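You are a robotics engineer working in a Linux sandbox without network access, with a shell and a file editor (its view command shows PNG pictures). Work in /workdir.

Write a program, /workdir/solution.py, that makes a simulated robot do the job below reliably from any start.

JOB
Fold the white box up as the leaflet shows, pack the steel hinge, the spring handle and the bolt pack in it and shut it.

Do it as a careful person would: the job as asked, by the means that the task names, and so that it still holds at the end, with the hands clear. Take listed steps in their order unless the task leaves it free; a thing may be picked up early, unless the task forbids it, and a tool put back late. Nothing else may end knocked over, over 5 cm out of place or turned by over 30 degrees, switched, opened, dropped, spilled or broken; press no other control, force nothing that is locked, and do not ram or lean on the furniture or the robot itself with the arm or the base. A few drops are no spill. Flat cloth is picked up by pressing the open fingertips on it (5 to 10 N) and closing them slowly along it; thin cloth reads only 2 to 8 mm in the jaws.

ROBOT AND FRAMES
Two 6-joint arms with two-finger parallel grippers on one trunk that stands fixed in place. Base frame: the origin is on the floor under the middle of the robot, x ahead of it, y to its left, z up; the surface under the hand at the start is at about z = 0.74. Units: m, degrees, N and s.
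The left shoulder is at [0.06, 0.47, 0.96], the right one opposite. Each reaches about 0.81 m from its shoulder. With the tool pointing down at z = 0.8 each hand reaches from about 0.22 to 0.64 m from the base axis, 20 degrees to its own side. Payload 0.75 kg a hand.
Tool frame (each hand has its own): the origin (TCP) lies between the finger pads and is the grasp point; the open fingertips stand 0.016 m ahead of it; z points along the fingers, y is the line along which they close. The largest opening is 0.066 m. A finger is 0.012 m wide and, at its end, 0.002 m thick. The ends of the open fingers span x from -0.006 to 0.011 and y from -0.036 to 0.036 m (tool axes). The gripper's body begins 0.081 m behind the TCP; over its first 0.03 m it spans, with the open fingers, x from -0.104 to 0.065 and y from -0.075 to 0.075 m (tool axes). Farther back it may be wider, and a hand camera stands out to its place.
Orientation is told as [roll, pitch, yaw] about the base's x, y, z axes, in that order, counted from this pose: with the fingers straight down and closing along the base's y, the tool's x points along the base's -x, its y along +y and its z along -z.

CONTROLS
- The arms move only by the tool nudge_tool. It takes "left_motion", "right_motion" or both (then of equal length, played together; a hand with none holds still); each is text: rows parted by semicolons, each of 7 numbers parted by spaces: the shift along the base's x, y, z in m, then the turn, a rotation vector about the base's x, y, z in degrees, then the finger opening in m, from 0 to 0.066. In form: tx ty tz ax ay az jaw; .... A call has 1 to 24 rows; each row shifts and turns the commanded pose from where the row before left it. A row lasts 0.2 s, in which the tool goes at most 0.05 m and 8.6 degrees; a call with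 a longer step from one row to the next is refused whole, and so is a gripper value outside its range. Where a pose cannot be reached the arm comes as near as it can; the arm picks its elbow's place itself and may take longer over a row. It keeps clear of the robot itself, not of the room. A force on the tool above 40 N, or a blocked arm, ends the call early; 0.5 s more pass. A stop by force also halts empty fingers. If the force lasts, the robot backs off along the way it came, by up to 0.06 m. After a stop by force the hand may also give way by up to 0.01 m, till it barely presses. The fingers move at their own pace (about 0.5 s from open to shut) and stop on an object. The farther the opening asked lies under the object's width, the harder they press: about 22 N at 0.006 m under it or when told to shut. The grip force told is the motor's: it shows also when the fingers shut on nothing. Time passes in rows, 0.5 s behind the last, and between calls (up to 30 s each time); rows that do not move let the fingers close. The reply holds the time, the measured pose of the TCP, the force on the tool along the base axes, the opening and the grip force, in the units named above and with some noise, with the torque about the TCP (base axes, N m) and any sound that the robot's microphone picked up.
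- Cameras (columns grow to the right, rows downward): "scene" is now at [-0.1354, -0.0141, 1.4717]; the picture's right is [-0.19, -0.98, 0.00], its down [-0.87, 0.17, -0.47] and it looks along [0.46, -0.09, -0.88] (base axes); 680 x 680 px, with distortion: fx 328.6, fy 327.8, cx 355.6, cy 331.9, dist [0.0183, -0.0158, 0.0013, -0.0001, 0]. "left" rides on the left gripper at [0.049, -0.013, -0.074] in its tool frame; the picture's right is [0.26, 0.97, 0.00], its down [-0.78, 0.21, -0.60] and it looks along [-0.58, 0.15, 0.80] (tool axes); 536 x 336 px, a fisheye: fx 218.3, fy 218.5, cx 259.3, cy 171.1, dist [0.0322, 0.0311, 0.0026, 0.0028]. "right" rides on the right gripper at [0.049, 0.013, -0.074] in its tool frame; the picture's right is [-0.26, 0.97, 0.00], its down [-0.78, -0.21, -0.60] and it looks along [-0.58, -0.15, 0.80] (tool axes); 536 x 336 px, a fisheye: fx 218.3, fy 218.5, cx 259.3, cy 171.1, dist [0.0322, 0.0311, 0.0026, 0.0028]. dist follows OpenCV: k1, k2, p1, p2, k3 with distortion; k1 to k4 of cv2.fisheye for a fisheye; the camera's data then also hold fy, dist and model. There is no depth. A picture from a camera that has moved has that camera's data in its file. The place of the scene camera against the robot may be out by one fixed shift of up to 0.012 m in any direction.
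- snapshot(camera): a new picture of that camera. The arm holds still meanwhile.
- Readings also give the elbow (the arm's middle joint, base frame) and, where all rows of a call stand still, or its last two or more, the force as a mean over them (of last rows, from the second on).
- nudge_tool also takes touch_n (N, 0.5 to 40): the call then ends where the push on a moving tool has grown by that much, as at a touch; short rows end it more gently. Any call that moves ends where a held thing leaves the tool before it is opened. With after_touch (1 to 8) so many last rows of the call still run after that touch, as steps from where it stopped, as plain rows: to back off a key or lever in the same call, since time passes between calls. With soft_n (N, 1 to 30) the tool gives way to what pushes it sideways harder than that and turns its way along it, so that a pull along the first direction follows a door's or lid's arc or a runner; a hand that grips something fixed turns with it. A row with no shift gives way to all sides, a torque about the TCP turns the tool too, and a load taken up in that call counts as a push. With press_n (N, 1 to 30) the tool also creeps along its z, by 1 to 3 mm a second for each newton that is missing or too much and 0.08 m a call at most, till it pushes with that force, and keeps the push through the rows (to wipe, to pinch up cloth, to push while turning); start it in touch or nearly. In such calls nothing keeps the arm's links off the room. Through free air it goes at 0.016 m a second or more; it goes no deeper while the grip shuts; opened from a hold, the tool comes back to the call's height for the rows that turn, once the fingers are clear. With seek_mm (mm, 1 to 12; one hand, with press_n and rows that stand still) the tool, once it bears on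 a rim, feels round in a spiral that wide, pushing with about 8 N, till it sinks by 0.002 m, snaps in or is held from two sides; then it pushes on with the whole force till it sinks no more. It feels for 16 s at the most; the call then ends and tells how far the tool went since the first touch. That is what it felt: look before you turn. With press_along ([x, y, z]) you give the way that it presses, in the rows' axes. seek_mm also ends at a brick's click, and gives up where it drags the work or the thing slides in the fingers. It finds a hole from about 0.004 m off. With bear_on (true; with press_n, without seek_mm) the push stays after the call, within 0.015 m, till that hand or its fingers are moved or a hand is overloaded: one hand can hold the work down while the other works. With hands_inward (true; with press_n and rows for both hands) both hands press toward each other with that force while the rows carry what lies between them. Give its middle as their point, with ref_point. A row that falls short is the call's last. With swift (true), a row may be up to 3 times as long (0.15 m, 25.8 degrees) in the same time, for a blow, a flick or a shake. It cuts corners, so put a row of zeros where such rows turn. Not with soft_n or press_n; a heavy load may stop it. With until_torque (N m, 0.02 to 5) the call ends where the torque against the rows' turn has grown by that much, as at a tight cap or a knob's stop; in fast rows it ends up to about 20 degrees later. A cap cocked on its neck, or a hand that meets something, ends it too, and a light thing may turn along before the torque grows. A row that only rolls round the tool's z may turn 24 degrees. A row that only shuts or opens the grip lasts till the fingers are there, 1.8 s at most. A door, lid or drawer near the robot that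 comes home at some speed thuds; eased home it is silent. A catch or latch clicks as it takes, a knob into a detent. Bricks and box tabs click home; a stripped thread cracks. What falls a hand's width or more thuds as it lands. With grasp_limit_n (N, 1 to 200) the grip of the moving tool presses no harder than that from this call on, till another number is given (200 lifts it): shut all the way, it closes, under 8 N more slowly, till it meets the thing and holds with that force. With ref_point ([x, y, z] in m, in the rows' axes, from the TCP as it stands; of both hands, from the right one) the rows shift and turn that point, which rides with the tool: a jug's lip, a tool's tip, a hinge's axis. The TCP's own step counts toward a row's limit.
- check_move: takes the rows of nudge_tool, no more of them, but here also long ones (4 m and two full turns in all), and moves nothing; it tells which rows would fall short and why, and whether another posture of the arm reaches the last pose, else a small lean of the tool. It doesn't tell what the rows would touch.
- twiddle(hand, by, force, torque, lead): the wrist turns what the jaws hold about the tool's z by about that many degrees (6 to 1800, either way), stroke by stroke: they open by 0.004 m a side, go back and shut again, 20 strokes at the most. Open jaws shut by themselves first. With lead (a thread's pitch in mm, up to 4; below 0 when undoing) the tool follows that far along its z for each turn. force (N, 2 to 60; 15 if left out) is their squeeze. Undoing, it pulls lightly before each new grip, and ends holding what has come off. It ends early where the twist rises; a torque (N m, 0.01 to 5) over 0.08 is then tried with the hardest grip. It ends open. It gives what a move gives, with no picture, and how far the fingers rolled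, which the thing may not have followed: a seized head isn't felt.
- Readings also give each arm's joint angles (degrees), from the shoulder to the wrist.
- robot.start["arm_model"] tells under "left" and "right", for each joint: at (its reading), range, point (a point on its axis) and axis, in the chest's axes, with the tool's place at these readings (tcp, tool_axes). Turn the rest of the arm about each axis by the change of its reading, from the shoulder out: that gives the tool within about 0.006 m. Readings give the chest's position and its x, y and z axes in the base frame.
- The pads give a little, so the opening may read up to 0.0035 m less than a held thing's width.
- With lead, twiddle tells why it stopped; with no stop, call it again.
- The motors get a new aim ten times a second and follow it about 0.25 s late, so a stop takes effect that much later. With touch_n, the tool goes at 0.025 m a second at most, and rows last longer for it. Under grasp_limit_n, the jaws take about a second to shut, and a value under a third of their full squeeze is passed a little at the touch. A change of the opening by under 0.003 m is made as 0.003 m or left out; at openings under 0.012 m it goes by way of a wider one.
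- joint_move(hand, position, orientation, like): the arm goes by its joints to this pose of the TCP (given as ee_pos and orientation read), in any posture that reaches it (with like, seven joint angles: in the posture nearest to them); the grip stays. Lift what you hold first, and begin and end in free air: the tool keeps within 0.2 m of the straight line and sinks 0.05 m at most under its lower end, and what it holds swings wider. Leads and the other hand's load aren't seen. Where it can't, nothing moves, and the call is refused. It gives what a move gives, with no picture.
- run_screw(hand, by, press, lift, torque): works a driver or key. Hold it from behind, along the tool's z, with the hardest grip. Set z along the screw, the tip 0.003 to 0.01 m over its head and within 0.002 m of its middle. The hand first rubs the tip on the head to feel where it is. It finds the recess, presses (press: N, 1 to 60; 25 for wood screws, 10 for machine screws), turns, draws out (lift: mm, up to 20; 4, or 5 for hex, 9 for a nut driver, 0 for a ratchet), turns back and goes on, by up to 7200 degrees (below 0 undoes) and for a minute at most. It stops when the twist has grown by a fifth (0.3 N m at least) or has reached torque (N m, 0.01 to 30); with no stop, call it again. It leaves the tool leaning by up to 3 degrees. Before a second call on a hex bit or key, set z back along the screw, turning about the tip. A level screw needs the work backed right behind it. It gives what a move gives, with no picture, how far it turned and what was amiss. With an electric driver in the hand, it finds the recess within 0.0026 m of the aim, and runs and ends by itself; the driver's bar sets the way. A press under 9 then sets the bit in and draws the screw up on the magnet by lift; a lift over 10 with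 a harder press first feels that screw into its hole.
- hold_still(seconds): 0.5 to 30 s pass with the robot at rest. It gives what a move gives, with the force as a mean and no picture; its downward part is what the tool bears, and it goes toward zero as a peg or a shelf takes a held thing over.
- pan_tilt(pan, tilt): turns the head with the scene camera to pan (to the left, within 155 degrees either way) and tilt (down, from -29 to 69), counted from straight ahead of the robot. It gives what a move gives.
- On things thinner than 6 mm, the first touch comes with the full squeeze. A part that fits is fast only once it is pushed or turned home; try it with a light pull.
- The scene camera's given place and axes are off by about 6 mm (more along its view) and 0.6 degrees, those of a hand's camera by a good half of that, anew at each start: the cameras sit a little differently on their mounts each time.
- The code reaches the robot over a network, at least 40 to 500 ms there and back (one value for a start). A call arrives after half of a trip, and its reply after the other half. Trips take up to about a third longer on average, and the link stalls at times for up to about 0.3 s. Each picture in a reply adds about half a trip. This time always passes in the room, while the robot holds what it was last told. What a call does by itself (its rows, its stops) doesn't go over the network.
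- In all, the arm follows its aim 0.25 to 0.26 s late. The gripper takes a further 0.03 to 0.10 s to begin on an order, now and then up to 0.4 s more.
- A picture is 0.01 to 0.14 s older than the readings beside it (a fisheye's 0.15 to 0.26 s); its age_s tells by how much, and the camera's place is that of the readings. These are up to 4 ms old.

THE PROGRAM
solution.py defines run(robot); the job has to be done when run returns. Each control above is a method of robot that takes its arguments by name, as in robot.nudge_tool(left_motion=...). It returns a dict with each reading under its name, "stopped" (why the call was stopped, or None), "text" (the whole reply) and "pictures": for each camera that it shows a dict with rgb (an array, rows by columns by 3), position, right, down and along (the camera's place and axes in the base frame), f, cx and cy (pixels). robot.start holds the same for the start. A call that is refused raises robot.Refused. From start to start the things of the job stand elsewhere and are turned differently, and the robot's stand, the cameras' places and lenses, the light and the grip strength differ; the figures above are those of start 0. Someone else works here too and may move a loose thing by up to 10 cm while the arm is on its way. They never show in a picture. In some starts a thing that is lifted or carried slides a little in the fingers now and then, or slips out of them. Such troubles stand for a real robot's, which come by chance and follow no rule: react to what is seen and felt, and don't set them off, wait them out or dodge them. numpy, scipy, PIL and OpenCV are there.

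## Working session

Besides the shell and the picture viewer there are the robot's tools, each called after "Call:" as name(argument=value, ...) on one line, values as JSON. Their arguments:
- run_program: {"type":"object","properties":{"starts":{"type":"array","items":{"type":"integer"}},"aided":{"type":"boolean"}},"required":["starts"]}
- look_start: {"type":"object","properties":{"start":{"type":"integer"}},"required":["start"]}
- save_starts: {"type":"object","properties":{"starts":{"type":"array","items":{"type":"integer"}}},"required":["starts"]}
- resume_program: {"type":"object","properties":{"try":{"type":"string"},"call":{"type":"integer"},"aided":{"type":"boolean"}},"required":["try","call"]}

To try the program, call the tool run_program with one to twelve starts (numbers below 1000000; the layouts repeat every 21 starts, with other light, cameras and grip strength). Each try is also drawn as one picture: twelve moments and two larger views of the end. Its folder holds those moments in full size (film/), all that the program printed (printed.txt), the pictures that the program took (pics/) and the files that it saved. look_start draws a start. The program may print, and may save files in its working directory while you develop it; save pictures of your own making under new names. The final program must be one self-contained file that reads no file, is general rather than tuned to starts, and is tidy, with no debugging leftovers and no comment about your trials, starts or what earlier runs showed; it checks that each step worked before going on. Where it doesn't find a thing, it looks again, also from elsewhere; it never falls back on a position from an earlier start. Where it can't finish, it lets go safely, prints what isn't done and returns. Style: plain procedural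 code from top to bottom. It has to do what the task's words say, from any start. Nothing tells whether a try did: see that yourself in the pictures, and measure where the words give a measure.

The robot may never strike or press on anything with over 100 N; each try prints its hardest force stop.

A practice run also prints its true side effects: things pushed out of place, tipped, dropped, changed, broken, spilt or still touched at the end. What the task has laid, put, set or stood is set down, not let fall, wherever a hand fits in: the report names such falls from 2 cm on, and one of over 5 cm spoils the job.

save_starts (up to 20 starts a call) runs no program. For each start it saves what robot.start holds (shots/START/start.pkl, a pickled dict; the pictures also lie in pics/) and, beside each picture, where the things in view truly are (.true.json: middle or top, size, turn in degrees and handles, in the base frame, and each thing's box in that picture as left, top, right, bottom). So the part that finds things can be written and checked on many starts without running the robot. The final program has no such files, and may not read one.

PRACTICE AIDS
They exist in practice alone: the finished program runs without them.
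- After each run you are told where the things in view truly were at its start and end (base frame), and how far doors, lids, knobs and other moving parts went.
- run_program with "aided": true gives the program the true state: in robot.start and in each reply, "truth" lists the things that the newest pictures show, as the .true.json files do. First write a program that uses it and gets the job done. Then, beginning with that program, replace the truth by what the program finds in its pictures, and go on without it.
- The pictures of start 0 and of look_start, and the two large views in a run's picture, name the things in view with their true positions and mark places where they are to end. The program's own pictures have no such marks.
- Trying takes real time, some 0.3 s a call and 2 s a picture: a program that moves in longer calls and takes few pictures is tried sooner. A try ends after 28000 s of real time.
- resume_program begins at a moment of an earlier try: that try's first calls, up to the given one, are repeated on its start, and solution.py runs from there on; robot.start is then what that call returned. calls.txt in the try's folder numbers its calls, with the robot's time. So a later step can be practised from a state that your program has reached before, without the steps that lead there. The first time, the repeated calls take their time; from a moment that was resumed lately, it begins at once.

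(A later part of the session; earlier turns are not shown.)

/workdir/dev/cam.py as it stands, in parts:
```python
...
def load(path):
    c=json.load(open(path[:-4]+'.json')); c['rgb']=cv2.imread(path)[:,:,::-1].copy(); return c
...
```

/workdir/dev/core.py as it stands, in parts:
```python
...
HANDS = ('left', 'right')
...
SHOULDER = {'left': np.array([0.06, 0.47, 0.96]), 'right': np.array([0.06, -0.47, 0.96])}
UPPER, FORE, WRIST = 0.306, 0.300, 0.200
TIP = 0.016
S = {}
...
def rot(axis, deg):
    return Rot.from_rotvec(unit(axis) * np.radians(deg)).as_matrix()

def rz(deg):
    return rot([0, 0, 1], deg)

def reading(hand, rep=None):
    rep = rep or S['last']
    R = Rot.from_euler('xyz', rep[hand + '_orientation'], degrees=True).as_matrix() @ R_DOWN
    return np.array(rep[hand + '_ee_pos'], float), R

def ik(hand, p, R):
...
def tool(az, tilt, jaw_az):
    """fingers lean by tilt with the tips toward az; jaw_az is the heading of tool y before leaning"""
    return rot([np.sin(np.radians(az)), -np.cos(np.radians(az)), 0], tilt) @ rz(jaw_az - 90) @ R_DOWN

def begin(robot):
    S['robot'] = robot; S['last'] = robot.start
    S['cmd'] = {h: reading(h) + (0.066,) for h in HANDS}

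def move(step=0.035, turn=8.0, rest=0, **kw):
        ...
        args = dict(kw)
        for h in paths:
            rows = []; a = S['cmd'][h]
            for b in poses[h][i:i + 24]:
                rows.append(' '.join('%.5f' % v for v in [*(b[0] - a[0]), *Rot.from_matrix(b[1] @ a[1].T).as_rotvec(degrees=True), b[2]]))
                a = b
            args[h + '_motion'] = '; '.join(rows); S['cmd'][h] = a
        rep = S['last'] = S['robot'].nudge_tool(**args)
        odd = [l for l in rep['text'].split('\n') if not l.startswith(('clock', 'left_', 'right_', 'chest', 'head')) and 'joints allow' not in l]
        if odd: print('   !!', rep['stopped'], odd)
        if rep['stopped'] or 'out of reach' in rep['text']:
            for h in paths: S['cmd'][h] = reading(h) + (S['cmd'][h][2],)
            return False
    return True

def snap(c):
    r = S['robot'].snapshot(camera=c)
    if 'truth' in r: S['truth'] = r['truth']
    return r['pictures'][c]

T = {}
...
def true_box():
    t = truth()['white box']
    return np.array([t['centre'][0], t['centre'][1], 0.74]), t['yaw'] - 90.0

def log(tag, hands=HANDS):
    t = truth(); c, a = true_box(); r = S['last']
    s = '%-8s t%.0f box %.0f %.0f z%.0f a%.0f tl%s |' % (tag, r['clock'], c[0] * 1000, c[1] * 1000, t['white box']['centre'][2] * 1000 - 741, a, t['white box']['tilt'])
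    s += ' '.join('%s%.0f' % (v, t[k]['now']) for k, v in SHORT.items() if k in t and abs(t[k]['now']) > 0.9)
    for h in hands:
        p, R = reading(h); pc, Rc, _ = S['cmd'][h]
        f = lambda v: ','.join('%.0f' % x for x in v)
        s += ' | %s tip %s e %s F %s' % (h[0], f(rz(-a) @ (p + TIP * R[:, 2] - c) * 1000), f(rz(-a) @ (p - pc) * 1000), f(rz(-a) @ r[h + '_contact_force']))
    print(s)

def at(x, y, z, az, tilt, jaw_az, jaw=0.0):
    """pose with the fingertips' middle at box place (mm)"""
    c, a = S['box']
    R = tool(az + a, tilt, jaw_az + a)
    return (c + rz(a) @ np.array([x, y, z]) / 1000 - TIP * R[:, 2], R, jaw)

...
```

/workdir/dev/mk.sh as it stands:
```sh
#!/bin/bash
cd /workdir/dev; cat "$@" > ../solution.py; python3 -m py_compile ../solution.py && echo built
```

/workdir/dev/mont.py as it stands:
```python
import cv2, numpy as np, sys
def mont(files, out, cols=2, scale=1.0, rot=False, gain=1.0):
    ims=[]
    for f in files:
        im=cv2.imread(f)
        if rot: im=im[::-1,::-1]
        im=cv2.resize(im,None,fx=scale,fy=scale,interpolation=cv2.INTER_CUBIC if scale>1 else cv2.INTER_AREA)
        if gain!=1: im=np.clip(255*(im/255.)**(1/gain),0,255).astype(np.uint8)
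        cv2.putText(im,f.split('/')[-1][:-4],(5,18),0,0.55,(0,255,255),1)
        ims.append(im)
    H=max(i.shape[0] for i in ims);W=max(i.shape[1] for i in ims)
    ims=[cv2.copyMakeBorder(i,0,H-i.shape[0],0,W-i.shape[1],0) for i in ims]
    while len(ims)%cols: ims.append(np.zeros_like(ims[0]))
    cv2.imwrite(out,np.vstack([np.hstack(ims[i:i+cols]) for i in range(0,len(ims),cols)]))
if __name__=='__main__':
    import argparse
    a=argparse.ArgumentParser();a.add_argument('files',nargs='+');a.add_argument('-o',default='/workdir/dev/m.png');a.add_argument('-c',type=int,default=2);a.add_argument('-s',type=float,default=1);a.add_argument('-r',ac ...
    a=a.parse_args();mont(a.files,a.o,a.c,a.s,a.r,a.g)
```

View /workdir/runs/005_start5/film.png

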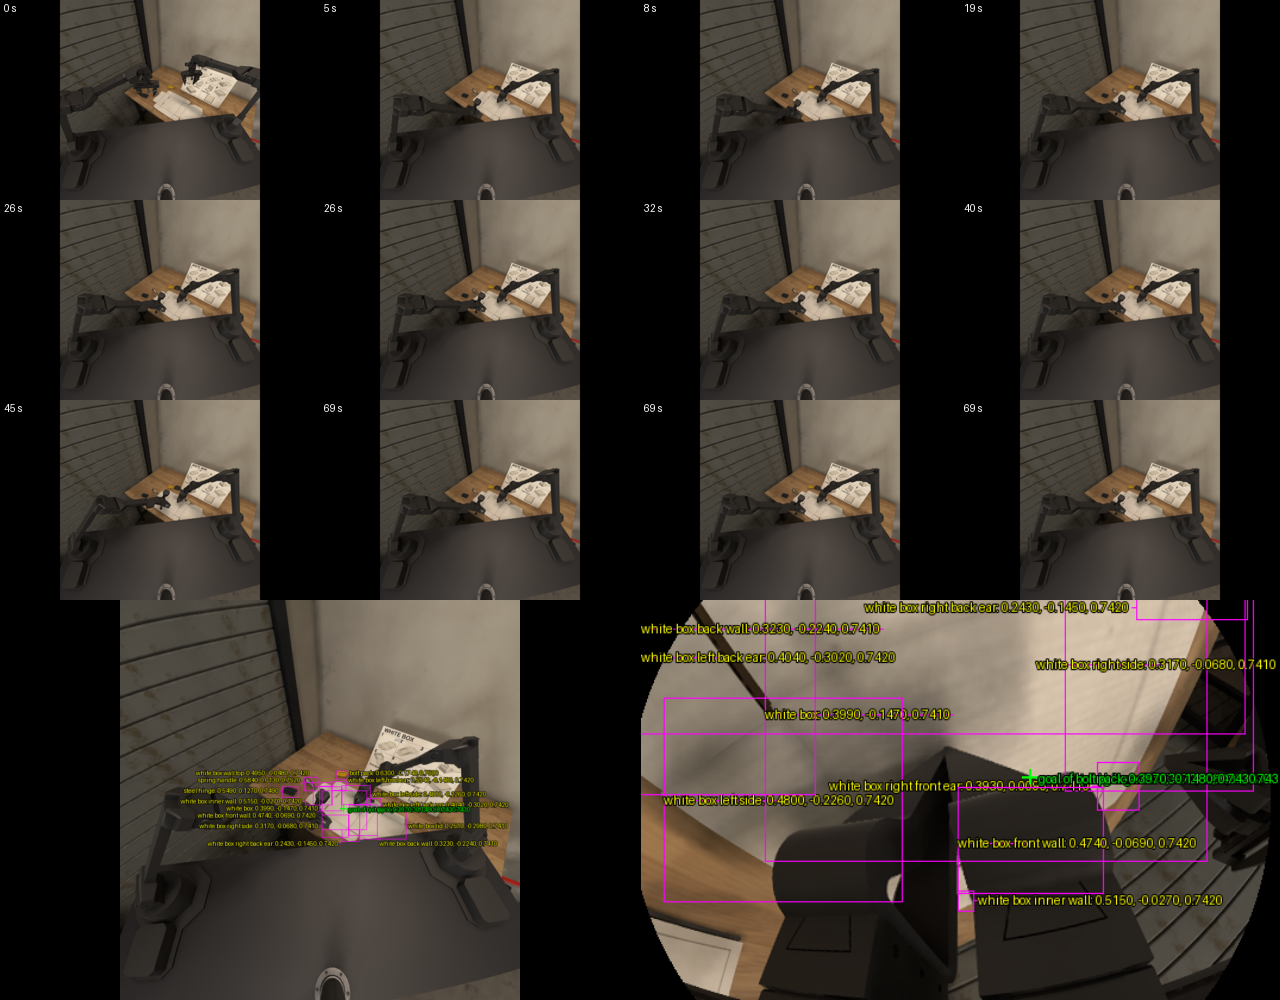

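```bash
cd /workdir; python3 - <<'EOF'
s=open('dev/core.py').read()
s=s.replace("        odd = [l","        LOG.append({'cmd': dict(S['cmd']), 'rep': {k: v for k, v in rep.items() if k not in ('pictures', 'text')}})\n        odd = [l[:150]").replace("S = {}\n","S = {}\nLOG = []\n").replace("print('   !!', rep['stopped'], odd)","print('   !!', odd)")
s=s.replace("def snap(c):\n    r = S['robot'].snapshot(camera=c)\n","def dump():\n    import pickle\n    pickle.dump(LOG, open('log.pkl', 'wb'))\n\ndef snap(c):\n    r = S['robot'].snapshot(camera=c)\n    LOG.append({'snap': c, 'cmd': dict(S['cmd']), 'pic': r['pictures'][c], 'rep': {k: v for k, v in S['last'].items() if k not in ('pictures', 'text')}})\n")
open('dev/core.py','w').write(s)
EOF
cat > dev/e1.py <<'EOF'

def run(robot):
    begin(robot); S['box'] = true_box()
    Rr = lambda x, y, z: at(x, y, z, 45, 25, 90)
    L = lambda x, y, z: at(x, y, z, -90, 35, 0)
    move(right=Rr(-30, -40, 100), left=L(30, 160, 120))
    move(right=Rr(-30, -40, 20), left=L(30, 160, 20))
    move(right=Rr(-30, -40, -20), left=L(30, 160, -14), step=0.008); log('down')
    snap('left'); snap('scene')
    z0 = (reading('left')[0] + TIP * reading('left')[1][:, 2])[2] * 1000 - 740
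    for y in (144, 138, 132, 126, 120):
        move(left=L(30, y, -12), step=0.004); log('y%d' % y, ['left'])
    snap('left')
    for th, r in [(0, 36), (20, 36), (30, 36), (45, 36), (60, 36), (75, 36), (90, 36), (60, 70)]:
        move(left=L(30, 86.5 + r * np.cos(np.radians(th)), z0 + r * np.sin(np.radians(th))), step=0.004); log('th%d' % th, ['left'])
    snap('left'); snap('scene')
    for top in (110, 130, 150, 175):
        move(left=L(30, 86.5 + 50, z0 + 20)); 
        move(left=[L(30, 86.5 + 40 * np.cos(np.radians(th)), z0 + 40 * np.sin(np.radians(th))) for th in range(30, top + 1, 5)], step=0.01); log('top%d' % top, ['left'])
        move(left=[L(30, 86.5 + 40 * np.cos(np.radians(th)), z0 + 40 * np.sin(np.radians(th))) for th in range(top, 30, -10)], step=0.01); log('back', [])
    S['last'] = robot.hold_still(seconds=10); log('wait')
    snap('scene'); dump()
EOF
dev/mk.sh core.py e1.py
```

```text
built
```

Call:
run_program(starts=[5], aided=true)

```text
start 5: the program ran to its end; ended at 75 s after 37 calls; force stops 3, the hardest at 40 N; side effects: kit box is still touched; picture: runs/006_start5/film.png
truly, at the start (base frame, m): white box middle [0.398, -0.147, 0.742], turned 136.0 degrees; steel hinge middle [0.549, 0.127, 0.749], turned -122.0 degrees; white box inside top [0.397, -0.148, 0.743], turned 136.0 degrees; spring handle middle [0.584, 0.012, 0.752], turned -151.0 degrees; bolt pack middle [0.63, -0.174, 0.75], turned -111.0 degrees; white box left back ear middle [0.404, -0.303, 0.741], turned to 0.0 degrees (shut 90.0, open 0.0); white box left side middle [0.479, -0.226, 0.742], turned to 0.0 degrees (shut 90.0, open 0.0); white box back wall middle [0.322, -0.225, 0.741], turned to 0.0 degrees (shut 90.0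, open 0.0); white box left lid wing middle [0.322, -0.372, 0.741], turned to 0.0 degrees (shut 90.0, open 0.0); leaflet middle [0.504, -0.495, 0.873], turned -136.0 degrees; white box lid middle [0.251, -0.298, 0.741], turned to 0.0 degrees (shut 90.0, open 0.0); white box right front ear middle [0.392, 0.009, 0.742], turned to -0.0 degrees (shut 90.0, open 0.0); white box right side middle [0.317, -0.068, 0.742], turned to -0.0 degrees (shut 90.0, open 0.0); white box left front ear middle [0.554, -0.149, 0.742], turned to -0.0 degrees (shut 90.0, open 0.0); white box right back ear middle [0.242, -0.145, 0.741], turned to 0.0 degrees (shut 90.0, open 0.0); white box front wall middle [0.474, -0.07, 0.742], turned to -0.0 degrees (shut 90.0, open 0.0)
truly, at the end (base frame, m): white box middle [0.412, -0.16, 0.741], turned 135.0 degrees; steel hinge middle [0.549, 0.127, 0.749], turned -122.0 degrees; white box inside top [0.411, -0.161, 0.743], turned 135.0 degrees; spring handle middle [0.588, 0.016, 0.752], turned -152.0 degrees; bolt pack middle [0.63, -0.174, 0.75], turned -111.0 degrees; white box right side middle [0.332, -0.08, 0.742], turned to 0.0 degrees (shut 90.0, open 0.0); white box right front ear middle [0.408, -0.004, 0.742], turned to 0.2 degrees (shut 90.0, open 0.0); white box back wall middle [0.336, -0.237, 0.741], turned to 0.0 degrees (shut 90.0, open 0.0); white box left side middle [0.492, -0.24, 0.742], turned to 0.1 degrees (shut 90.0, open 0.0); white box left back ear middle [0.416, -0.316, 0.742], turned to 0.3 degrees (shut 90.0, open 0.0); white box front wall middle [0.489, -0.083, 0.742], turned to 0.3 degrees (shut 90.0, open 0.0); white box right back ear middle [0.256, -0.156, 0.742], turned to 0.1 degrees (shut 90.0, open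 0.0); white box left front ear middle [0.568, -0.164, 0.742], turned to 0.0 degrees (shut 90.0, open 0.0); white box wall top middle [0.51, -0.062, 0.742], turned to 0.2 degrees (shut 90.0, open 0.0); white box lid middle [0.263, -0.31, 0.741], turned to -0.0 degrees (shut 90.0, open 0.0); white box inner wall middle [0.531, -0.041, 0.742], turned to 0.1 degrees (shut 90.0, open 0.0)
truly, parts that move: white box left back ear turns from 90 (shut) to 0 (open) degrees: 0 at the start, 0 to 0.3 on the way, 0.3 at the end; white box left side turns from 90 (shut) to 0 (open) degrees: 0 at the start, 0 to 0.1 on the way, 0.1 at the end; white box back wall turns from 90 (shut) to 0 (open) degrees: 0 at the start, -0.1 to 0.1 on the way, 0 at the end; white box left lid wing turns from 90 (shut) to 0 (open) degrees: 0 at the start, 0 to 0 on the way, 0 at the end; white box lid turns from 90 (shut) to 0 (open) degrees: 0 at the start, -0.1 to 0 on the way, -0 at the end; white box right front ear turns from 90 (shut) to 0 (open) degrees: -0 at the start, -0 to 0.3 on the way, 0.2 at the end; white box right side turns from 90 (shut) to 0 (open) degrees: -0 at the start, -0.1 to -0 on the way, 0 at the end; white box left front ear turns from 90 (shut) to 0 (open) degrees: -0 at the start, -0 to -0 on the way, 0 at the end
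| | l tip 16,138,6 e -10,-1,18 F 3,14,19
   !! ['stops so far: 3, the hardest at 40 N']
y126     t12 box 409 -154 z1 a45 tl0 | | l tip 14,137,6 e -10,-2,18 F 3,13,19
   !! ['stops so far: 3, the hardest at 40 N']
y120     t13 box 412 -160 z1 a45 tl0 | | l tip 15,137,6 e -11,-3,18 F 2,13,18
   !! ['stops so far: 3, the hardest at 40 N']
th0      t15 box 412 -160 z0 a45 tl0 | | l tip 19,140,6 e -8,-2,1 F -4,-6,-1
   !! ['stops so far: 3, the hardest at 40 N']
th20     t17 box 412 -160 z0 a45 tl0 | | l tip 26,144,6 e -1,4,-11 F -1,-3,-5
   !! ['stops so far: 3, the hardest at 40 N']
th30     t18 box 412 -160 z0 a45 tl0 | | l tip 28,144,8 e 1,7,-15 F 0,-0,-4
   !! ['stops so far: 3, the hardest at 40 N']
th45     t19 box 412 -160 z0 a45 tl0 | | l tip 28,138,16 e 0,6,-14 F 1,-0,-3
   !! ['stops so far: 3, the hardest at 40 N']
th60     t20 box 412 -160 z0 a45 tl0 | | l tip 27,129,25 e -0,5,-11 F 0,1,-2
   !! ['stops so far: 3, the hardest at 40 N']
th75     t21 box 412 -160 z0 a45 tl0 | | l tip 26,119,37 e -2,3,-3 F 2,4,1
   !! ['stops so far: 3, the hardest at 40 N']
th90     t23 box 412 -160 z0 a45 tl0 | | l tip 25,107,42 e -3,1,1 F 2,6,1
   !! ['stops so far: 3, the hardest at 40 N']
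th60     t25 box 412 -160 z0 a45 tl0 | | l tip 30,143,54 e 2,1,-12 F -2,-7,-3
   !! ['stops so far: 3, the hardest at 40 N']
   !! ['stops so far: 3, the hardest at 40 N']
top110   t31 box 412 -160 z0 a45 tl0 | | l tip 26,94,44 e -2,1,1 F 3,6,2
   !! ['stops so far: 3, the hardest at 40 N']
back     t33 box 412 -160 z0 a45 tl0 |
   !! ['stops so far: 3, the hardest at 40 N']
   !! ['stops so far: 3, the hardest at 40 N']
top130   t39 box 412 -160 z0 a45 tl0 | | l tip 27,83,36 e -2,2,-0 F 2,7,2
   !! ['stops so far: 3, the hardest at 40 N']
back     t42 box 412 -160 z0 a45 tl0 |
   !! ['stops so far: 3, the hardest at 40 N']
   !! ['stops so far: 3, the hardest at 40 N']
   !! ['stops so far: 3, the hardest at 40 N']
top150   t49 box 412 -160 z0 a45 tl0 | | l tip 26,74,26 e -2,2,1 F 3,7,2
   !! ['stops so far: 3, the hardest at 40 N']
back     t52 box 412 -160 z0 a45 tl0 |
   !! ['stops so far: 3, the hardest at 40 N']
   !! ['stops so far: 3, the hardest at 40 N']
   !! ['stops so far: 3, the hardest at 40 N']
top175   t60 box 412 -160 z0 a45 tl0 | | l tip 27,69,11 e -2,3,2 F 1,7,5
   !! ['stops so far: 3, the hardest at 40 N']
back     t64 box 412 -160 z0 a45 tl0 |
wait     t74 box 412 -160 z0 a45 tl0 | | l tip 30,142,18 e 3,3,-9 F -2,-4,-3 | r tip -26,-22,3 e 0,-1,1 F -0,-0,0
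```

```bash
cd /workdir; head -14 runs/006_start5/printed.txt | cut -c1-260; P=runs/006_start5/pics; python3 dev/mont.py $(ls $P/*left.png | tail -n +2|head -2) -r -s 1.2 -g 1.3
```

```text
   !! ['stops so far: 1, the hardest at 40 N', 'stopped in row 5 (left hand): the force on the tool passed its limit at 40 N (the readings are from after the stop); the commanded pose is now the mea']
down     t5 box 402 -143 z0 a46 tl0 | | l tip 28,161,5 e 0,0,0 F -1,-0,-0 | r tip -32,-39,3 e 0,0,0 F -2,1,5
   !! ['stops so far: 2, the hardest at 40 N', 'stopped in row 7 (left hand): the force on the tool passed its limit at 40 N (the readings are from after the stop); the commanded pose is now the mea']
y144     t8 box 402 -143 z0 a46 tl0 | | l tip 18,147,5 e 0,0,0 F 1,1,4
   !! ['stops so far: 3, the hardest at 40 N', 'stopped in row 6 (left hand): the force on the tool passed its limit at 40 N (the readings are from after the stop); the commanded pose is now the mea']
y138     t10 box 402 -143 z0 a46 tl0 | | l tip 15,139,6 e 0,0,0 F -0,0,3
   !! ['stops so far: 3, the hardest at 40 N']
y132     t11 box 406 -149 z1 a46 tl0 | | l tip 16,138,6 e -10,-1,18 F 3,14,19
   !! ['stops so far: 3, the hardest at 40 N']
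y126     t12 box 409 -154 z1 a45 tl0 | | l tip 14,137,6 e -10,-2,18 F 3,13,19
   !! ['stops so far: 3, the hardest at 40 N']
y120     t13 box 412 -160 z1 a45 tl0 | | l tip 15,137,6 e -11,-3,18 F 2,13,18
   !! ['stops so far: 3, the hardest at 40 N']
th0      t15 box 412 -160 z0 a45 tl0 | | l tip 19,140,6 e -8,-2,1 F -4,-6,-1
```

View /workdir/dev/m.png

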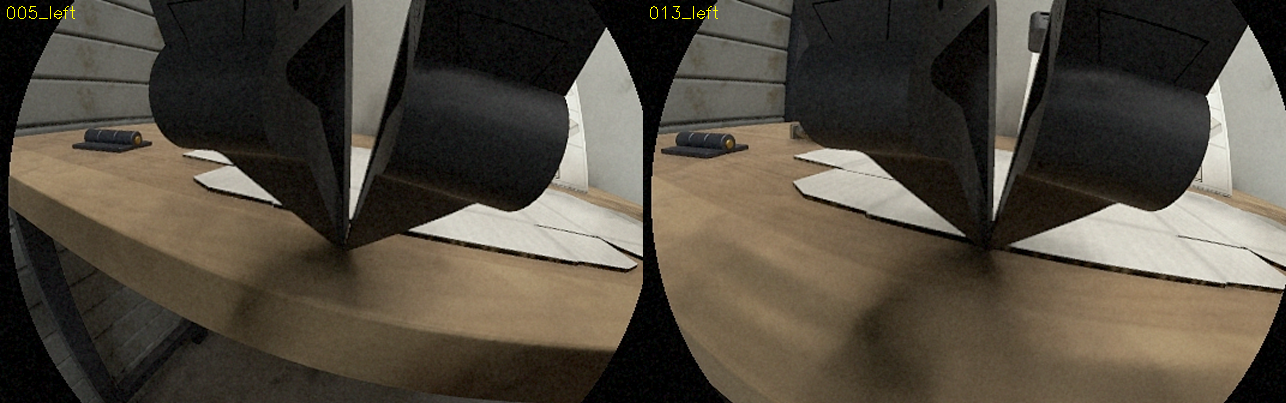

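```bash
cd /workdir/dev; cat > kin.py <<'EOF'
from core import *
def fk(hand,q,frames=False):
    s=1 if hand=='right' else -1
    q=np.asarray(q,float)
    R1=rz(s*q[0]); Y=[0,1,0]; X=[1,0,0]
    sh=SHOULDER[hand]
    el=sh+R1@rot(Y,q[1]+11.31)@[0,0,UPPER]
    R3=R1@rot(Y,q[1]+q[2]-90)
    w=el+R3@[FORE,0,0]
    R4=R3@rot(X,s*q[3]); R5=R4@rot(Y,q[4]); R6=R5@rot(X,s*q[5])
    R=np.c_[-R6[:,2],R6[:,1],R6[:,0]]; p=w+WRIST*R[:,2]
    if frames:
        ax=[s*np.array([0,0,1.]),R1[:,1],R1[:,1],s*R3[:,0],R4[:,1],s*R5[:,0]]; pt=[sh,sh,el,w,w,w]
        return p,R,ax,pt
    return p,R
def jac(hand,q):
    p,R,ax,pt=fk(hand,q,True)
    return np.array([np.r_[np.cross(a,p-o),a] for a,o in zip(ax,pt)]).T
EOF
python3 - <<'EOF'
from kin import *
import pickle
np.set_printoptions(precision=2,suppress=True,linewidth=200)
L=pickle.load(open('../runs/006_start5/log.pkl','rb'))
for h in HANDS:
  E=[];Tq=[]
  for i,l in enumerate(L):
    if 'snap' in l: continue
    r=l['rep']; qm=ik(h,*reading(h,r))[0]; qc=ik(h,*l['cmd'][h][:2])[0]
    tau=jac(h,qm).T@np.r_[r[h+'_contact_force'],r[h+'_moment']]
    if i<26 and (h=='left' or i<4): print(h,i,qm.round(0),'e',qm-qc,'tau',tau, np.abs(qm-np.delete(r[h+'_joint angles'],2)).max().round(2))
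    if not r['stopped']: E.append(qm-qc);Tq.append(tau)
  E=np.array(E);Tq=np.array(Tq); print('kp Nm/rad',(E*Tq).sum(0)/(E*E).sum(0)*57.3)
EOF
```

```text
left 0 [ 68.  24. 100. -30.  27.  48.] e [-0.37 -0.91  0.24  2.18  0.12 -2.08] tau [-0.11 -0.92 -0.81 -0.09 -0.15  0.  ] 0.16
left 1 [ 68.  36. 103. -57.  15.  77.] e [-0.36 -1.28  1.14  0.85 -0.94 -0.74] tau [-0.21 -0.9  -0.88 -0.04 -0.02  0.05] 0.15
left 2 [ 68.  39. 103. -72.  14.  92.] e [-0.4  -3.11  2.03 -0.49 -0.36 -0.11] tau [ 0.22  0.09 -0.15  0.02 -0.04  0.03] 0.18
left 5 [ 69.  41.  99. -66.  15.  85.] e [ 0.86 -2.67  1.91 -3.09 -0.07  3.17] tau [-0.44 -1.69 -0.52 -0.13  0.23 -0.06] 0.32
left 6 [ 69.  42.  96. -62.  16.  81.] e [ 1.11 -2.31  1.09 -1.99  0.23  1.8 ] tau [ 0.14 -1.64 -0.85 -0.14 -0.08 -0.06] 0.61
left 7 [ 68.  43.  94. -59.  15.  77.] e [ 0.9  -2.13  0.81 -2.04 -0.21  1.66] tau [ 0.94 -7.85 -0.66 -0.12  0.63 -0.08] 0.37
left 8 [ 68.  44.  93. -56.  16.  74.] e [ 0.88 -2.12  0.79 -2.05 -0.49  1.49] tau [ 1.1  -8.16 -0.98 -0.2   0.37 -0.16] 0.49
left 9 [ 68.  44.  91. -54.  16.  71.] e [ 0.91 -1.95  0.51 -1.8  -0.56  1.25] tau [ 1.17 -7.55 -0.97 -0.16  0.29 -0.12] 0.14
left 11 [ 67.  44.  91. -49.  17.  67.] e [ 0.55  0.2  -0.42 -0.78 -0.74  0.9 ] tau [ 1.17 -1.1  -2.46 -0.16 -1.27 -0.  ] 0.15
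left 12 [ 67.  43.  91. -45.  18.  62.] e [ 0.15  1.09  0.17 -0.55 -0.65  0.51] tau [ 0.24  2.01  0.17  0.02 -0.37 -0.01] 0.19
left 13 [ 67.  43.  91. -43.  19.  60.] e [ 0.12  1.18  0.69 -0.79 -0.62  0.84] tau [-0.09  2.4   1.32  0.1   0.17 -0.02] 0.42
left 14 [ 66.  43.  90. -40.  20.  56.] e [ 0.14  1.14  0.72 -0.8  -0.72  0.77] tau [-0.33  1.77  0.95  0.02  0.14 -0.04] 0.44
left 15 [ 66.  43.  88. -36.  21.  52.] e [ 0.12  0.79  0.62 -0.23 -0.56  0.29] tau [ 0.13  1.47  1.05  0.06  0.13 -0.04] 0.15
left 16 [ 66.  43.  85. -33.  22.  49.] e [ 0.21 -0.12  0.86 -0.45 -0.7   0.58] tau [-0.12  0.05  1.04  0.03  0.44 -0.04] 0.27
left 17 [ 65.  44.  82. -31.  23.  47.] e [ 0.21 -0.3   0.47 -0.26 -0.55  0.44] tau [-0.01  0.21  1.65  0.04  0.74 -0.09] 0.12
left 18 [ 67.  37.  92. -35.  23.  52.] e [-0.2   1.27 -0.06 -0.12 -0.29  0.22] tau [ 0.05  0.97 -1.26 -0.01 -0.69  0.08] 0.14
left 21 [ 67.  38.  96. -49.  18.  68.] e [-0.05 -0.98  0.76 -1.59 -0.42  2.07] tau [ 0.77 -1.08 -0.79  0.01 -0.26  0.03] 0.36
left 22 [ 65.  46.  78. -28.  25.  43.] e [ 0.15 -0.42  0.68 -0.09 -0.7   0.18] tau [-0.52 -0.47  1.2   0.    0.76 -0.02] 0.2
left 23 [ 67.  42.  91. -41.  20.  58.] e [-0.06  1.21 -0.1  -0.44 -0.2   0.6 ] tau [ 0.79  1.45 -0.83  0.04 -0.68  0.04] 0.3
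left 24 [ 67.  41.  96. -48.  18.  67.] e [-0.12  1.2  -0.16 -0.62 -0.19  0.89] tau [ 0.73  1.16 -1.09  0.01 -0.69  0.05] 0.35
left 25 [ 64.  48.  74. -26.  26.  41.] e [ 0.15 -0.42  0.96 -0.3  -0.81  0.42] tau [ 0.14 -0.21  1.45  0.07  0.79 -0.04] 0.25
kp Nm/rad [ 48.4  127.03  40.04   1.7  -18.02  -1.24]
right 0 [ 28.  19. 109.  33.  45. -40.] e [-0.02 -0.7   0.17  0.29  0.59  0.12] tau [ 0.24 -0.71 -0.42  0.1   0.18 -0.04] 0.14
right 1 [ 27.  30. 111.  43.  35. -53.] e [-0.27 -0.4   0.13  0.82  0.66 -0.92] tau [-0.39 -1.05 -0.93  0.06 -0.15 -0.05] 0.16
right 2 [ 27.  33. 111.  49.  32. -59.] e [-0.47 -3.22  0.85  1.03  1.79  0.19] tau [ 0.28 -1.78 -0.14  0.16  0.54  0.05] 0.17
kp Nm/rad [75.19 97.92 19.03  0.48  3.56  1.95]
```

```bash
cd /workdir; python3 - <<'EOF'
s=open('dev/core.py').read()
s=s.replace("('clock', 'left_', 'right_', 'chest', 'head')","('clock', 'left_', 'right_', 'chest', 'head', 'stops so far')")
s=s.replace('''def at(x, y, z, az, tilt, jaw_az, jaw=0.0):
    """pose with the fingertips' middle at box place (mm)"""
    c, a = S['box']
    R = tool(az + a, tilt, jaw_az + a)
    return (c + rz(a) @ np.array([x, y, z]) / 1000 - TIP * R[:, 2], R, jaw)''','''def at(x, y, z, az, tilt, jaw_az, jaw=0.0, side=0):
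    """pose with the fingertips' middle (or the finger on tool y's side) at box place (mm)"""
    c, a = S['box']
    R = tool(az + a, tilt, jaw_az + a)
    return (c + rz(a) @ np.array([x, y, z]) / 1000 - TIP * R[:, 2] - side * jaw / 2 * R[:, 1], R, jaw)''')
s=s.replace("f(rz(-a) @ (p + TIP * R[:, 2] - c) * 1000)","f(rz(-a) @ (p + TIP * R[:, 2] + S.get('side', {}).get(h, 0) * r[h + '_opening'] / 2 * R[:, 1] - c) * 1000)")
open('dev/core.py','w').write(s)
EOF
cat > dev/e1.py <<'EOF'

def run(robot):
    begin(robot); S['box'] = true_box(); S['side'] = {'left': -1}
    Rr = lambda x, y, z: at(x, y, z, 45, 15, 90)
    L = lambda x, y, z: at(x, y, z, -90, 20, -90, 0.04, -1)
    print(ik('left', *L(30, 150, 0)[:2]), ik('left', *L(30, 50, 40)[:2]))
    move(right=Rr(-30, -50, 100), left=L(30, 155, 120))
    move(right=Rr(-30, -50, 20), left=L(30, 155, 20))
    for z in range(6, -13, -3):
        move(right=Rr(-30, -50, z), left=L(30, 155, max(z, -6)), step=0.003); log('z%d' % z)
    move(right=Rr(-30, -50, -18), step=0.003); log('hold')
    snap('left')
    for y in (144, 138, 134, 130):
        move(left=L(30, y, -6), step=0.003); log('y%d' % y, ['left'])
    snap('left'); z0 = 8
    for th, r in [(0, 42), (20, 42), (30, 42), (45, 42), (60, 40), (75, 40), (90, 40), (60, 60)]:
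        move(left=L(30, 86.5 + r * np.cos(np.radians(th)), z0 + r * np.sin(np.radians(th))), step=0.004); log('th%d' % th, ['left'])
        if th == 45: snap('left')
    snap('left'); snap('scene')
    dump()
EOF
dev/mk.sh core.py e1.py
```

```text
built
```

Call:
run_program(starts=[5], aided=true)

```text
start 5: the program ran to its end; ended at 29 s after 27 calls; force stops 0; side effects: kit box is still touched; picture: runs/007_start5/film.png
truly, at the start (base frame, m): white box middle [0.398, -0.147, 0.742], turned 136.0 degrees; steel hinge middle [0.549, 0.127, 0.749], turned -122.0 degrees; white box inside top [0.397, -0.148, 0.743], turned 136.0 degrees; spring handle middle [0.584, 0.012, 0.752], turned -151.0 degrees; bolt pack middle [0.63, -0.174, 0.75], turned -111.0 degrees; white box left back ear middle [0.404, -0.303, 0.741], turned to 0.0 degrees (shut 90.0, open 0.0); white box left side middle [0.479, -0.226, 0.742], turned to 0.0 degrees (shut 90.0, open 0.0); white box back wall middle [0.322, -0.225, 0.741], turned to 0.0 degrees (shut 90.0, open 0.0); white box left lid wing middle [0.322, -0.372, 0.741], turned to 0.0 degrees (shut 90.0, open 0.0); leaflet middle [0.504, -0.495, 0.873], turned -136.0 degrees; white box lid middle [0.251, -0.298, 0.741], turned to 0.0 degrees (shut 90.0, open 0.0); white box right front ear middle [0.392, 0.009, 0.742], turned to -0.0 degrees (shut 90.0, open 0.0); white box right side middle [0.317, -0.068, 0.742], turned to -0.0 degrees (shut 90.0, open 0.0); white box left front ear middle [0.554, -0.149, 0.742], turned to -0.0 degrees (shut 90.0, open 0.0); white box right back ear middle [0.242, -0.145, 0.741], turned to 0.0 degrees (shut 90.0, open 0.0); white box front wall middle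 [0.474, -0.07, 0.742], turned to -0.0 degrees (shut 90.0, open 0.0)
truly, at the end (base frame, m): white box middle [0.402, -0.143, 0.741], turned 136.0 degrees; steel hinge middle [0.549, 0.127, 0.749], turned -122.0 degrees; white box inside top [0.401, -0.145, 0.743], turned 136.0 degrees; spring handle middle [0.588, 0.016, 0.752], turned -151.0 degrees; bolt pack middle [0.63, -0.174, 0.75], turned -111.0 degrees; white box left side middle [0.484, -0.222, 0.742], turned to 0.1 degrees (shut 90.0, open 0.0); white box right side middle [0.321, -0.065, 0.742], turned to 0.0 degrees (shut 90.0, open 0.0); white box back wall middle [0.327, -0.221, 0.742], turned to 0.2 degrees (shut 90.0, open 0.0); white box left back ear middle [0.409, -0.299, 0.742], turned to 0.2 degrees (shut 90.0, open 0.0); white box right front ear middle [0.396, 0.012, 0.742], turned to -0.0 degrees (shut 90.0, open 0.0); white box front wall middle [0.478, -0.066, 0.742], turned to 0.1 degrees (shut 90.0, open 0.0); white box left front ear middle [0.558, -0.145, 0.742], turned to -0.0 degrees (shut 90.0, open 0.0); white box right back ear middle [0.246, -0.142, 0.742], turned to 0.1 degrees (shut 90.0, open 0.0); white box wall top middle [0.499, -0.044, 0.742], turned to -0.0 degrees (shut 90.0, open 0.0); white box inner wall middle [0.519, -0.023, 0.742], turned to -0.0 degrees (shut 90.0, open 0.0); white box lid middle [0.255, -0.295, 0.742], turned to -0.2 degrees (shut 90.0, open 0.0)
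truly, parts that move: white box left back ear turns from 90 (shut) to 0 (open) degrees: 0 at the start, 0 to 0.2 on the way, 0.2 at the end; white box left side turns from 90 (shut) to 0 (open) degrees: 0 at the start, 0 to 0.1 on the way, 0.1 at the end; white box back wall turns from 90 (shut) to 0 (open) degrees: 0 at the start, 0 to 0.2 on the way, 0.2 at the end; white box left lid wing turns from 90 (shut) to 0 (open) degrees: 0 at the start, 0 to 0 on the way, 0 at the end; white box lid turns from 90 (shut) to 0 (open) degrees: 0 at the start, -0.2 to 0 on the way, -0.2 at the end; white box right front ear turns from 90 (shut) to 0 (open) degrees: -0 at the start, -0 to -0 on the way, -0 at the end; white box right side turns from 90 (shut) to 0 (open) degrees: -0 at the start, -0 to -0 on the way, 0 at the end; white box left front ear turns from 90 (shut) to 0 (open) degrees: -0 at the start, -0 to -0 on the way, -0 at the end
(array([ 64.98979975,  45.82913604,  80.14401913, -12.07039674,
        35.86412994, -60.34300353]), np.float64(0.4999286200472465)) (array([ 61.53414775,  65.00202257,  33.16081528,  -6.64957209,
        62.85467657, -70.41917084]), np.float64(0.5950171926657696))
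z6       t7 box 398 -147 z1 a46 tl0 | | l tip 31,159,11 e 1,4,5 F -0,-0,2 | r tip -32,-49,10 e -2,1,4 F -0,0,2
z3       t8 box 398 -147 z1 a46 tl0 | | l tip 31,160,9 e 1,4,6 F -1,0,2 | r tip -32,-49,8 e -2,1,5 F 0,-0,3
z0       t8 box 398 -147 z1 a46 tl0 | | l tip 31,160,4 e 1,5,4 F 1,1,2 | r tip -32,-49,5 e -2,1,5 F 1,0,3
z-3      t9 box 398 -147 z0 a46 tl0 | | l tip 31,160,1 e 1,5,4 F 1,1,3 | r tip -32,-49,3 e -2,1,6 F 1,-0,2
z-6      t10 box 398 -147 z0 a46 tl0 | | l tip 31,160,1 e 1,4,7 F 1,4,8 | r tip -32,-49,3 e -2,1,9 F -3,-1,10
z-9      t11 box 398 -147 z0 a46 tl0 | | l tip 31,160,1 e 1,4,7 F 1,4,9 | r tip -32,-49,2 e -2,0,11 F -9,1,20
z-12     t12 box 399 -147 z0 a46 tl0 | | l tip 31,161,1 e 1,4,7 F 1,4,8 | r tip -32,-49,2 e -1,0,14 F -12,1,25
hold     t13 box 400 -145 z0 a46 tl0 | | l tip 29,160,1 e 1,4,7 F 0,4,8 | r tip -32,-49,2 e 0,0,20 F -17,3,34
y144     t14 box 401 -145 z0 a46 tl0 | | l tip 26,153,1 e -0,7,7 F 4,13,12
y138     t15 box 401 -145 z0 a46 tl0 | | l tip 25,147,1 e -1,7,7 F 5,12,11
y134     t16 box 401 -144 z0 a46 tl0 | | l tip 24,143,1 e -2,8,7 F 2,13,10
y130     t17 box 401 -144 z0 a46 tl0 | | l tip 24,138,1 e -2,7,7 F 4,15,12
th0      t19 box 401 -144 z0 a46 tl0 | | l tip 28,138,2 e 3,8,-7 F 2,3,-1
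th20     t20 box 402 -144 z0 a46 tl0 | | l tip 28,140,6 e 3,11,-18 F -1,0,-4
th30     t22 box 402 -144 z0 a46 tl0 | | l tip 28,136,13 e 3,11,-17 F -0,-0,-3
th45     t23 box 402 -144 z0 a46 tl0 | | l tip 27,127,26 e 2,9,-12 F 1,2,-1
th60     t24 box 402 -144 z0 a46 tl0 | | l tip 26,114,43 e 1,6,0 F 3,9,1
th75     t25 box 402 -144 z0 a46 tl0 | | l tip 26,104,47 e 1,6,0 F 3,9,1
th90     t27 box 402 -144 z0 a46 tl0 | | l tip 25,94,48 e 0,6,-1 F 4,9,0
th60     t29 box 402 -143 z0 a46 tl0 | | l tip 29,124,46 e 4,6,-15 F -3,-10,-3
```

```bash
cd /workdir/dev; python3 - <<'EOF'
s=open('core.py').read(); k=open('kin.py').read().replace('from core import *\n','')
open('core.py','w').write(s+'\n'+k)
EOF
cat > e2.py <<'EOF'

def run(robot):
    begin(robot); rng = np.random.default_rng(1)
    for k in range(7):
        tg = {}
        for h, s in (('left', 1), ('right', -1)):
            while True:
                p = np.array([rng.uniform(0.3, 0.55), s * rng.uniform(0.15, 0.3), rng.uniform(0.86, 0.92)]) if h == 'left' else np.array([rng.uniform(0.3, 0.5), -rng.uniform(0.12, 0.28), rng.uniform(0.86, 0.92)])
                R = tool(rng.uniform(-180, 180), rng.uniform(0, 25), 90 + rng.uniform(-40, 40))
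                q, d = ik(h, p, R)
                if d < 0.57 and q[4] > 30: break
            tg[h] = (p, R, 0.0)
        move(**tg)
        q = {h: ik(h, *tg[h][:2])[0] for h in HANDS}
        for i in range(8):
            amp = 2.0 if i < 6 else 0.5
            dq = {h: rng.choice([-1, 1], 6) * amp for h in HANDS}
            ok = move(**{h: fk(h, q[h] + dq[h]) + (0.0,) for h in HANDS}, step=0.01 if k % 2 else 0.03)
        S['last'] = robot.hold_still(seconds=3)
        LOG.append({'wait': 1, 'cmd': dict(S['cmd']), 'rep': {k: v for k, v in S['last'].items() if k not in ('pictures', 'text')}})
    dump()
EOF
./mk.sh core.py e2.py
```

```text
built
```

Call:
run_program(starts=[5,0])

```text
start 5: the program ran to its end; ended at 107 s after 70 calls; force stops 0; side effects: none; picture: runs/008_start5/film.png
truly, at the start (base frame, m): white box middle [0.398, -0.147, 0.742], turned 136.0 degrees; steel hinge middle [0.549, 0.127, 0.749], turned -122.0 degrees; white box inside top [0.397, -0.148, 0.743], turned 136.0 degrees; spring handle middle [0.584, 0.012, 0.752], turned -151.0 degrees; bolt pack middle [0.63, -0.174, 0.75], turned -111.0 degrees; white box left back ear middle [0.404, -0.303, 0.741], turned to 0.0 degrees (shut 90.0, open 0.0); white box left side middle [0.479, -0.226, 0.742], turned to 0.0 degrees (shut 90.0, open 0.0); white box back wall middle [0.322, -0.225, 0.741], turned to 0.0 degrees (shut 90.0, open 0.0); white box left lid wing middle [0.322, -0.372, 0.741], turned to 0.0 degrees (shut 90.0, open 0.0); leaflet middle [0.504, -0.495, 0.873], turned -136.0 degrees; white box lid middle [0.251, -0.298, 0.741], turned to 0.0 degrees (shut 90.0, open 0.0); white box right front ear middle [0.392, 0.009, 0.742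], turned to -0.0 degrees (shut 90.0, open 0.0); white box right side middle [0.317, -0.068, 0.742], turned to -0.0 degrees (shut 90.0, open 0.0); white box left front ear middle [0.554, -0.149, 0.742], turned to -0.0 degrees (shut 90.0, open 0.0); white box right back ear middle [0.242, -0.145, 0.741], turned to 0.0 degrees (shut 90.0, open 0.0); white box front wall middle [0.474, -0.07, 0.742], turned to -0.0 degrees (shut 90.0, open 0.0)
truly, at the end (base frame, m): white box middle [0.398, -0.147, 0.742], turned 136.0 degrees; steel hinge middle [0.549, 0.127, 0.749], turned -122.0 degrees; white box inside top [0.397, -0.148, 0.743], turned 136.0 degrees; spring handle middle [0.584, 0.012, 0.752], turned -151.0 degrees; bolt pack middle [0.63, -0.174, 0.75], turned -111.0 degrees; white box back wall middle [0.322, -0.225, 0.741], turned to 0.0 degrees (shut 90.0, open 0.0); white box right back ear middle [0.242, -0.145, 0.741], turned to 0.0 degrees (shut 90.0, open 0.0); white box right side middle [0.317, -0.068, 0.742], turned to -0.0 degrees (shut 90.0, open 0.0); white box left back ear middle [0.404, -0.303, 0.741], turned to 0.0 degrees (shut 90.0, open 0.0); white box left side middle [0.479, -0.226, 0.742], turned to 0.0 degrees (shut 90.0, open 0.0); white box lid middle [0.251, -0.298, 0.741], turned to 0.0 degrees (shut 90.0, open 0.0); white box front wall middle [0.474, -0.07, 0.742], turned to -0.0 degrees (shut 90.0, open 0.0); white box right lid wing middle [0.175, -0.229, 0.741], turned to 0.0 degrees (shut 90.0, open 0.0); white box left lid wing middle [0.322, -0.372, 0.741], turned to 0.0 degrees (shut 90.0, open 0.0); white box right front ear middle [0.392, 0.009, 0.742], turned to -0.0 degrees (shut 90.0, open 0.0); white box wall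 top middle [0.495, -0.048, 0.742], turned to -0.0 degrees (shut 90.0, open 0.0)
truly, parts that move: white box left back ear turns from 90 (shut) to 0 (open) degrees: 0 at the start, 0 to 0 on the way, 0 at the end; white box left side turns from 90 (shut) to 0 (open) degrees: 0 at the start, 0 to 0 on the way, 0 at the end; white box back wall turns from 90 (shut) to 0 (open) degrees: 0 at the start, 0 to 0 on the way, 0 at the end; white box left lid wing turns from 90 (shut) to 0 (open) degrees: 0 at the start, 0 to 0 on the way, 0 at the end; white box lid turns from 90 (shut) to 0 (open) degrees: 0 at the start, 0 to 0 on the way, 0 at the end; white box right front ear turns from 90 (shut) to 0 (open) degrees: -0 at the start, -0 to -0 on the way, -0 at the end; white box right side turns from 90 (shut) to 0 (open) degrees: -0 at the start, -0 to -0 on the way, -0 at the end; white box left front ear turns from 90 (shut) to 0 (open) degrees: -0 at the start, -0 to -0 on the way, -0 at the end

start 0: the program ran to its end; ended at 110 s after 70 calls; force stops 0; side effects: none; picture: runs/008_start0/film.png
truly, at the start (base frame, m): white box middle [0.38, -0.182, 0.741], turned 129.0 degrees; steel hinge middle [0.465, 0.036, 0.749], turned -128.0 degrees; white box inside top [0.378, -0.183, 0.743], turned 129.0 degrees; spring handle middle [0.573, 0.006, 0.752], turned -145.0 degrees; bolt pack middle [0.629, -0.087, 0.75], turned -159.0 degrees; white box right front ear middle [0.393, -0.026, 0.741], turned to -0.0 degrees (shut 90.0, open 0.0); leaflet middle [0.538, -0.493, 0.873], turned -141.0 degrees; white box left side middle [0.45, -0.27, 0.741], turned to -0.0 degrees (shut 90.0, open 0.0); white box left back ear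 middle [0.366, -0.337, 0.741], turned to 0.0 degrees (shut 90.0, open 0.0); white box inner wall middle [0.511, -0.077, 0.741], turned to -0.0 degrees (shut 90.0, open 0.0); white box left front ear middle [0.534, -0.203, 0.741], turned to -0.0 degrees (shut 90.0, open 0.0); white box wall top middle [0.488, -0.095, 0.741], turned to -0.0 degrees (shut 90.0, open 0.0); white box back wall middle [0.295, -0.249, 0.741], turned to -0.0 degrees (shut 90.0, open 0.0); white box right side middle [0.309, -0.093, 0.741], turned to -0.0 degrees (shut 90.0, open 0.0); white box left lid wing middle [0.276, -0.396, 0.741], turned to 0.0 degrees (shut 90.0, open 0.0); white box front wall middle [0.464, -0.114, 0.741], turned to -0.0 degrees (shut 90.0, open 0.0)
truly, at the end (base frame, m): white box middle [0.38, -0.182, 0.741], turned 129.0 degrees; steel hinge middle [0.465, 0.036, 0.749], turned -128.0 degrees; white box inside top [0.378, -0.183, 0.743], turned 129.0 degrees; spring handle middle [0.573, 0.006, 0.752], turned -145.0 degrees; bolt pack middle [0.629, -0.087, 0.75], turned -159.0 degrees; white box back wall middle [0.295, -0.249, 0.741], turned to -0.0 degrees (shut 90.0, open 0.0); white box right side middle [0.309, -0.093, 0.741], turned to -0.0 degrees (shut 90.0, open 0.0); white box right back ear middle [0.225, -0.16, 0.741], turned to 0.0 degrees (shut 90.0, open 0.0); white box front wall middle [0.464, -0.114, 0.741], turned to -0.0 degrees (shut 90.0, open 0.0); white box left side middle [0.45, -0.27, 0.741], turned to -0.0 degrees (shut 90.0, open 0.0); white box left back ear middle [0.366, -0.337, 0.741], turned to 0.0 degrees (shut 90.0, open 0.0); white box right front ear middle [0.393, -0.026, 0.741], turned to -0.0 degrees (shut 90.0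, open 0.0); white box wall top middle [0.488, -0.095, 0.741], turned to -0.0 degrees (shut 90.0, open 0.0); white box lid middle [0.215, -0.313, 0.741], turned to 0.0 degrees (shut 90.0, open 0.0); white box left front ear middle [0.534, -0.203, 0.741], turned to -0.0 degrees (shut 90.0, open 0.0); white box inner wall middle [0.511, -0.077, 0.741], turned to -0.0 degrees (shut 90.0, open 0.0)
truly, parts that move: white box right front ear turns from 90 (shut) to 0 (open) degrees: -0 at the start, -0 to -0 on the way, -0 at the end; white box left side turns from 90 (shut) to 0 (open) degrees: -0 at the start, -0 to -0 on the way, -0 at the end; white box left back ear turns from 90 (shut) to 0 (open) degrees: 0 at the start, 0 to 0 on the way, 0 at the end; white box inner wall turns from 90 (shut) to 0 (open) degrees: -0 at the start, -0 to -0 on the way, -0 at the end; white box left front ear turns from 90 (shut) to 0 (open) degrees: -0 at the start, -0 to -0 on the way, -0 at the end; white box wall top turns from 90 (shut) to 0 (open) degrees: -0 at the start, -0 to -0 on the way, -0 at the end; white box back wall turns from 90 (shut) to 0 (open) degrees: -0 at the start, -0 to -0 on the way, -0 at the end; white box right side turns from 90 (shut) to 0 (open) degrees: -0 at the start, -0 to -0 on the way, -0 at the end
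```

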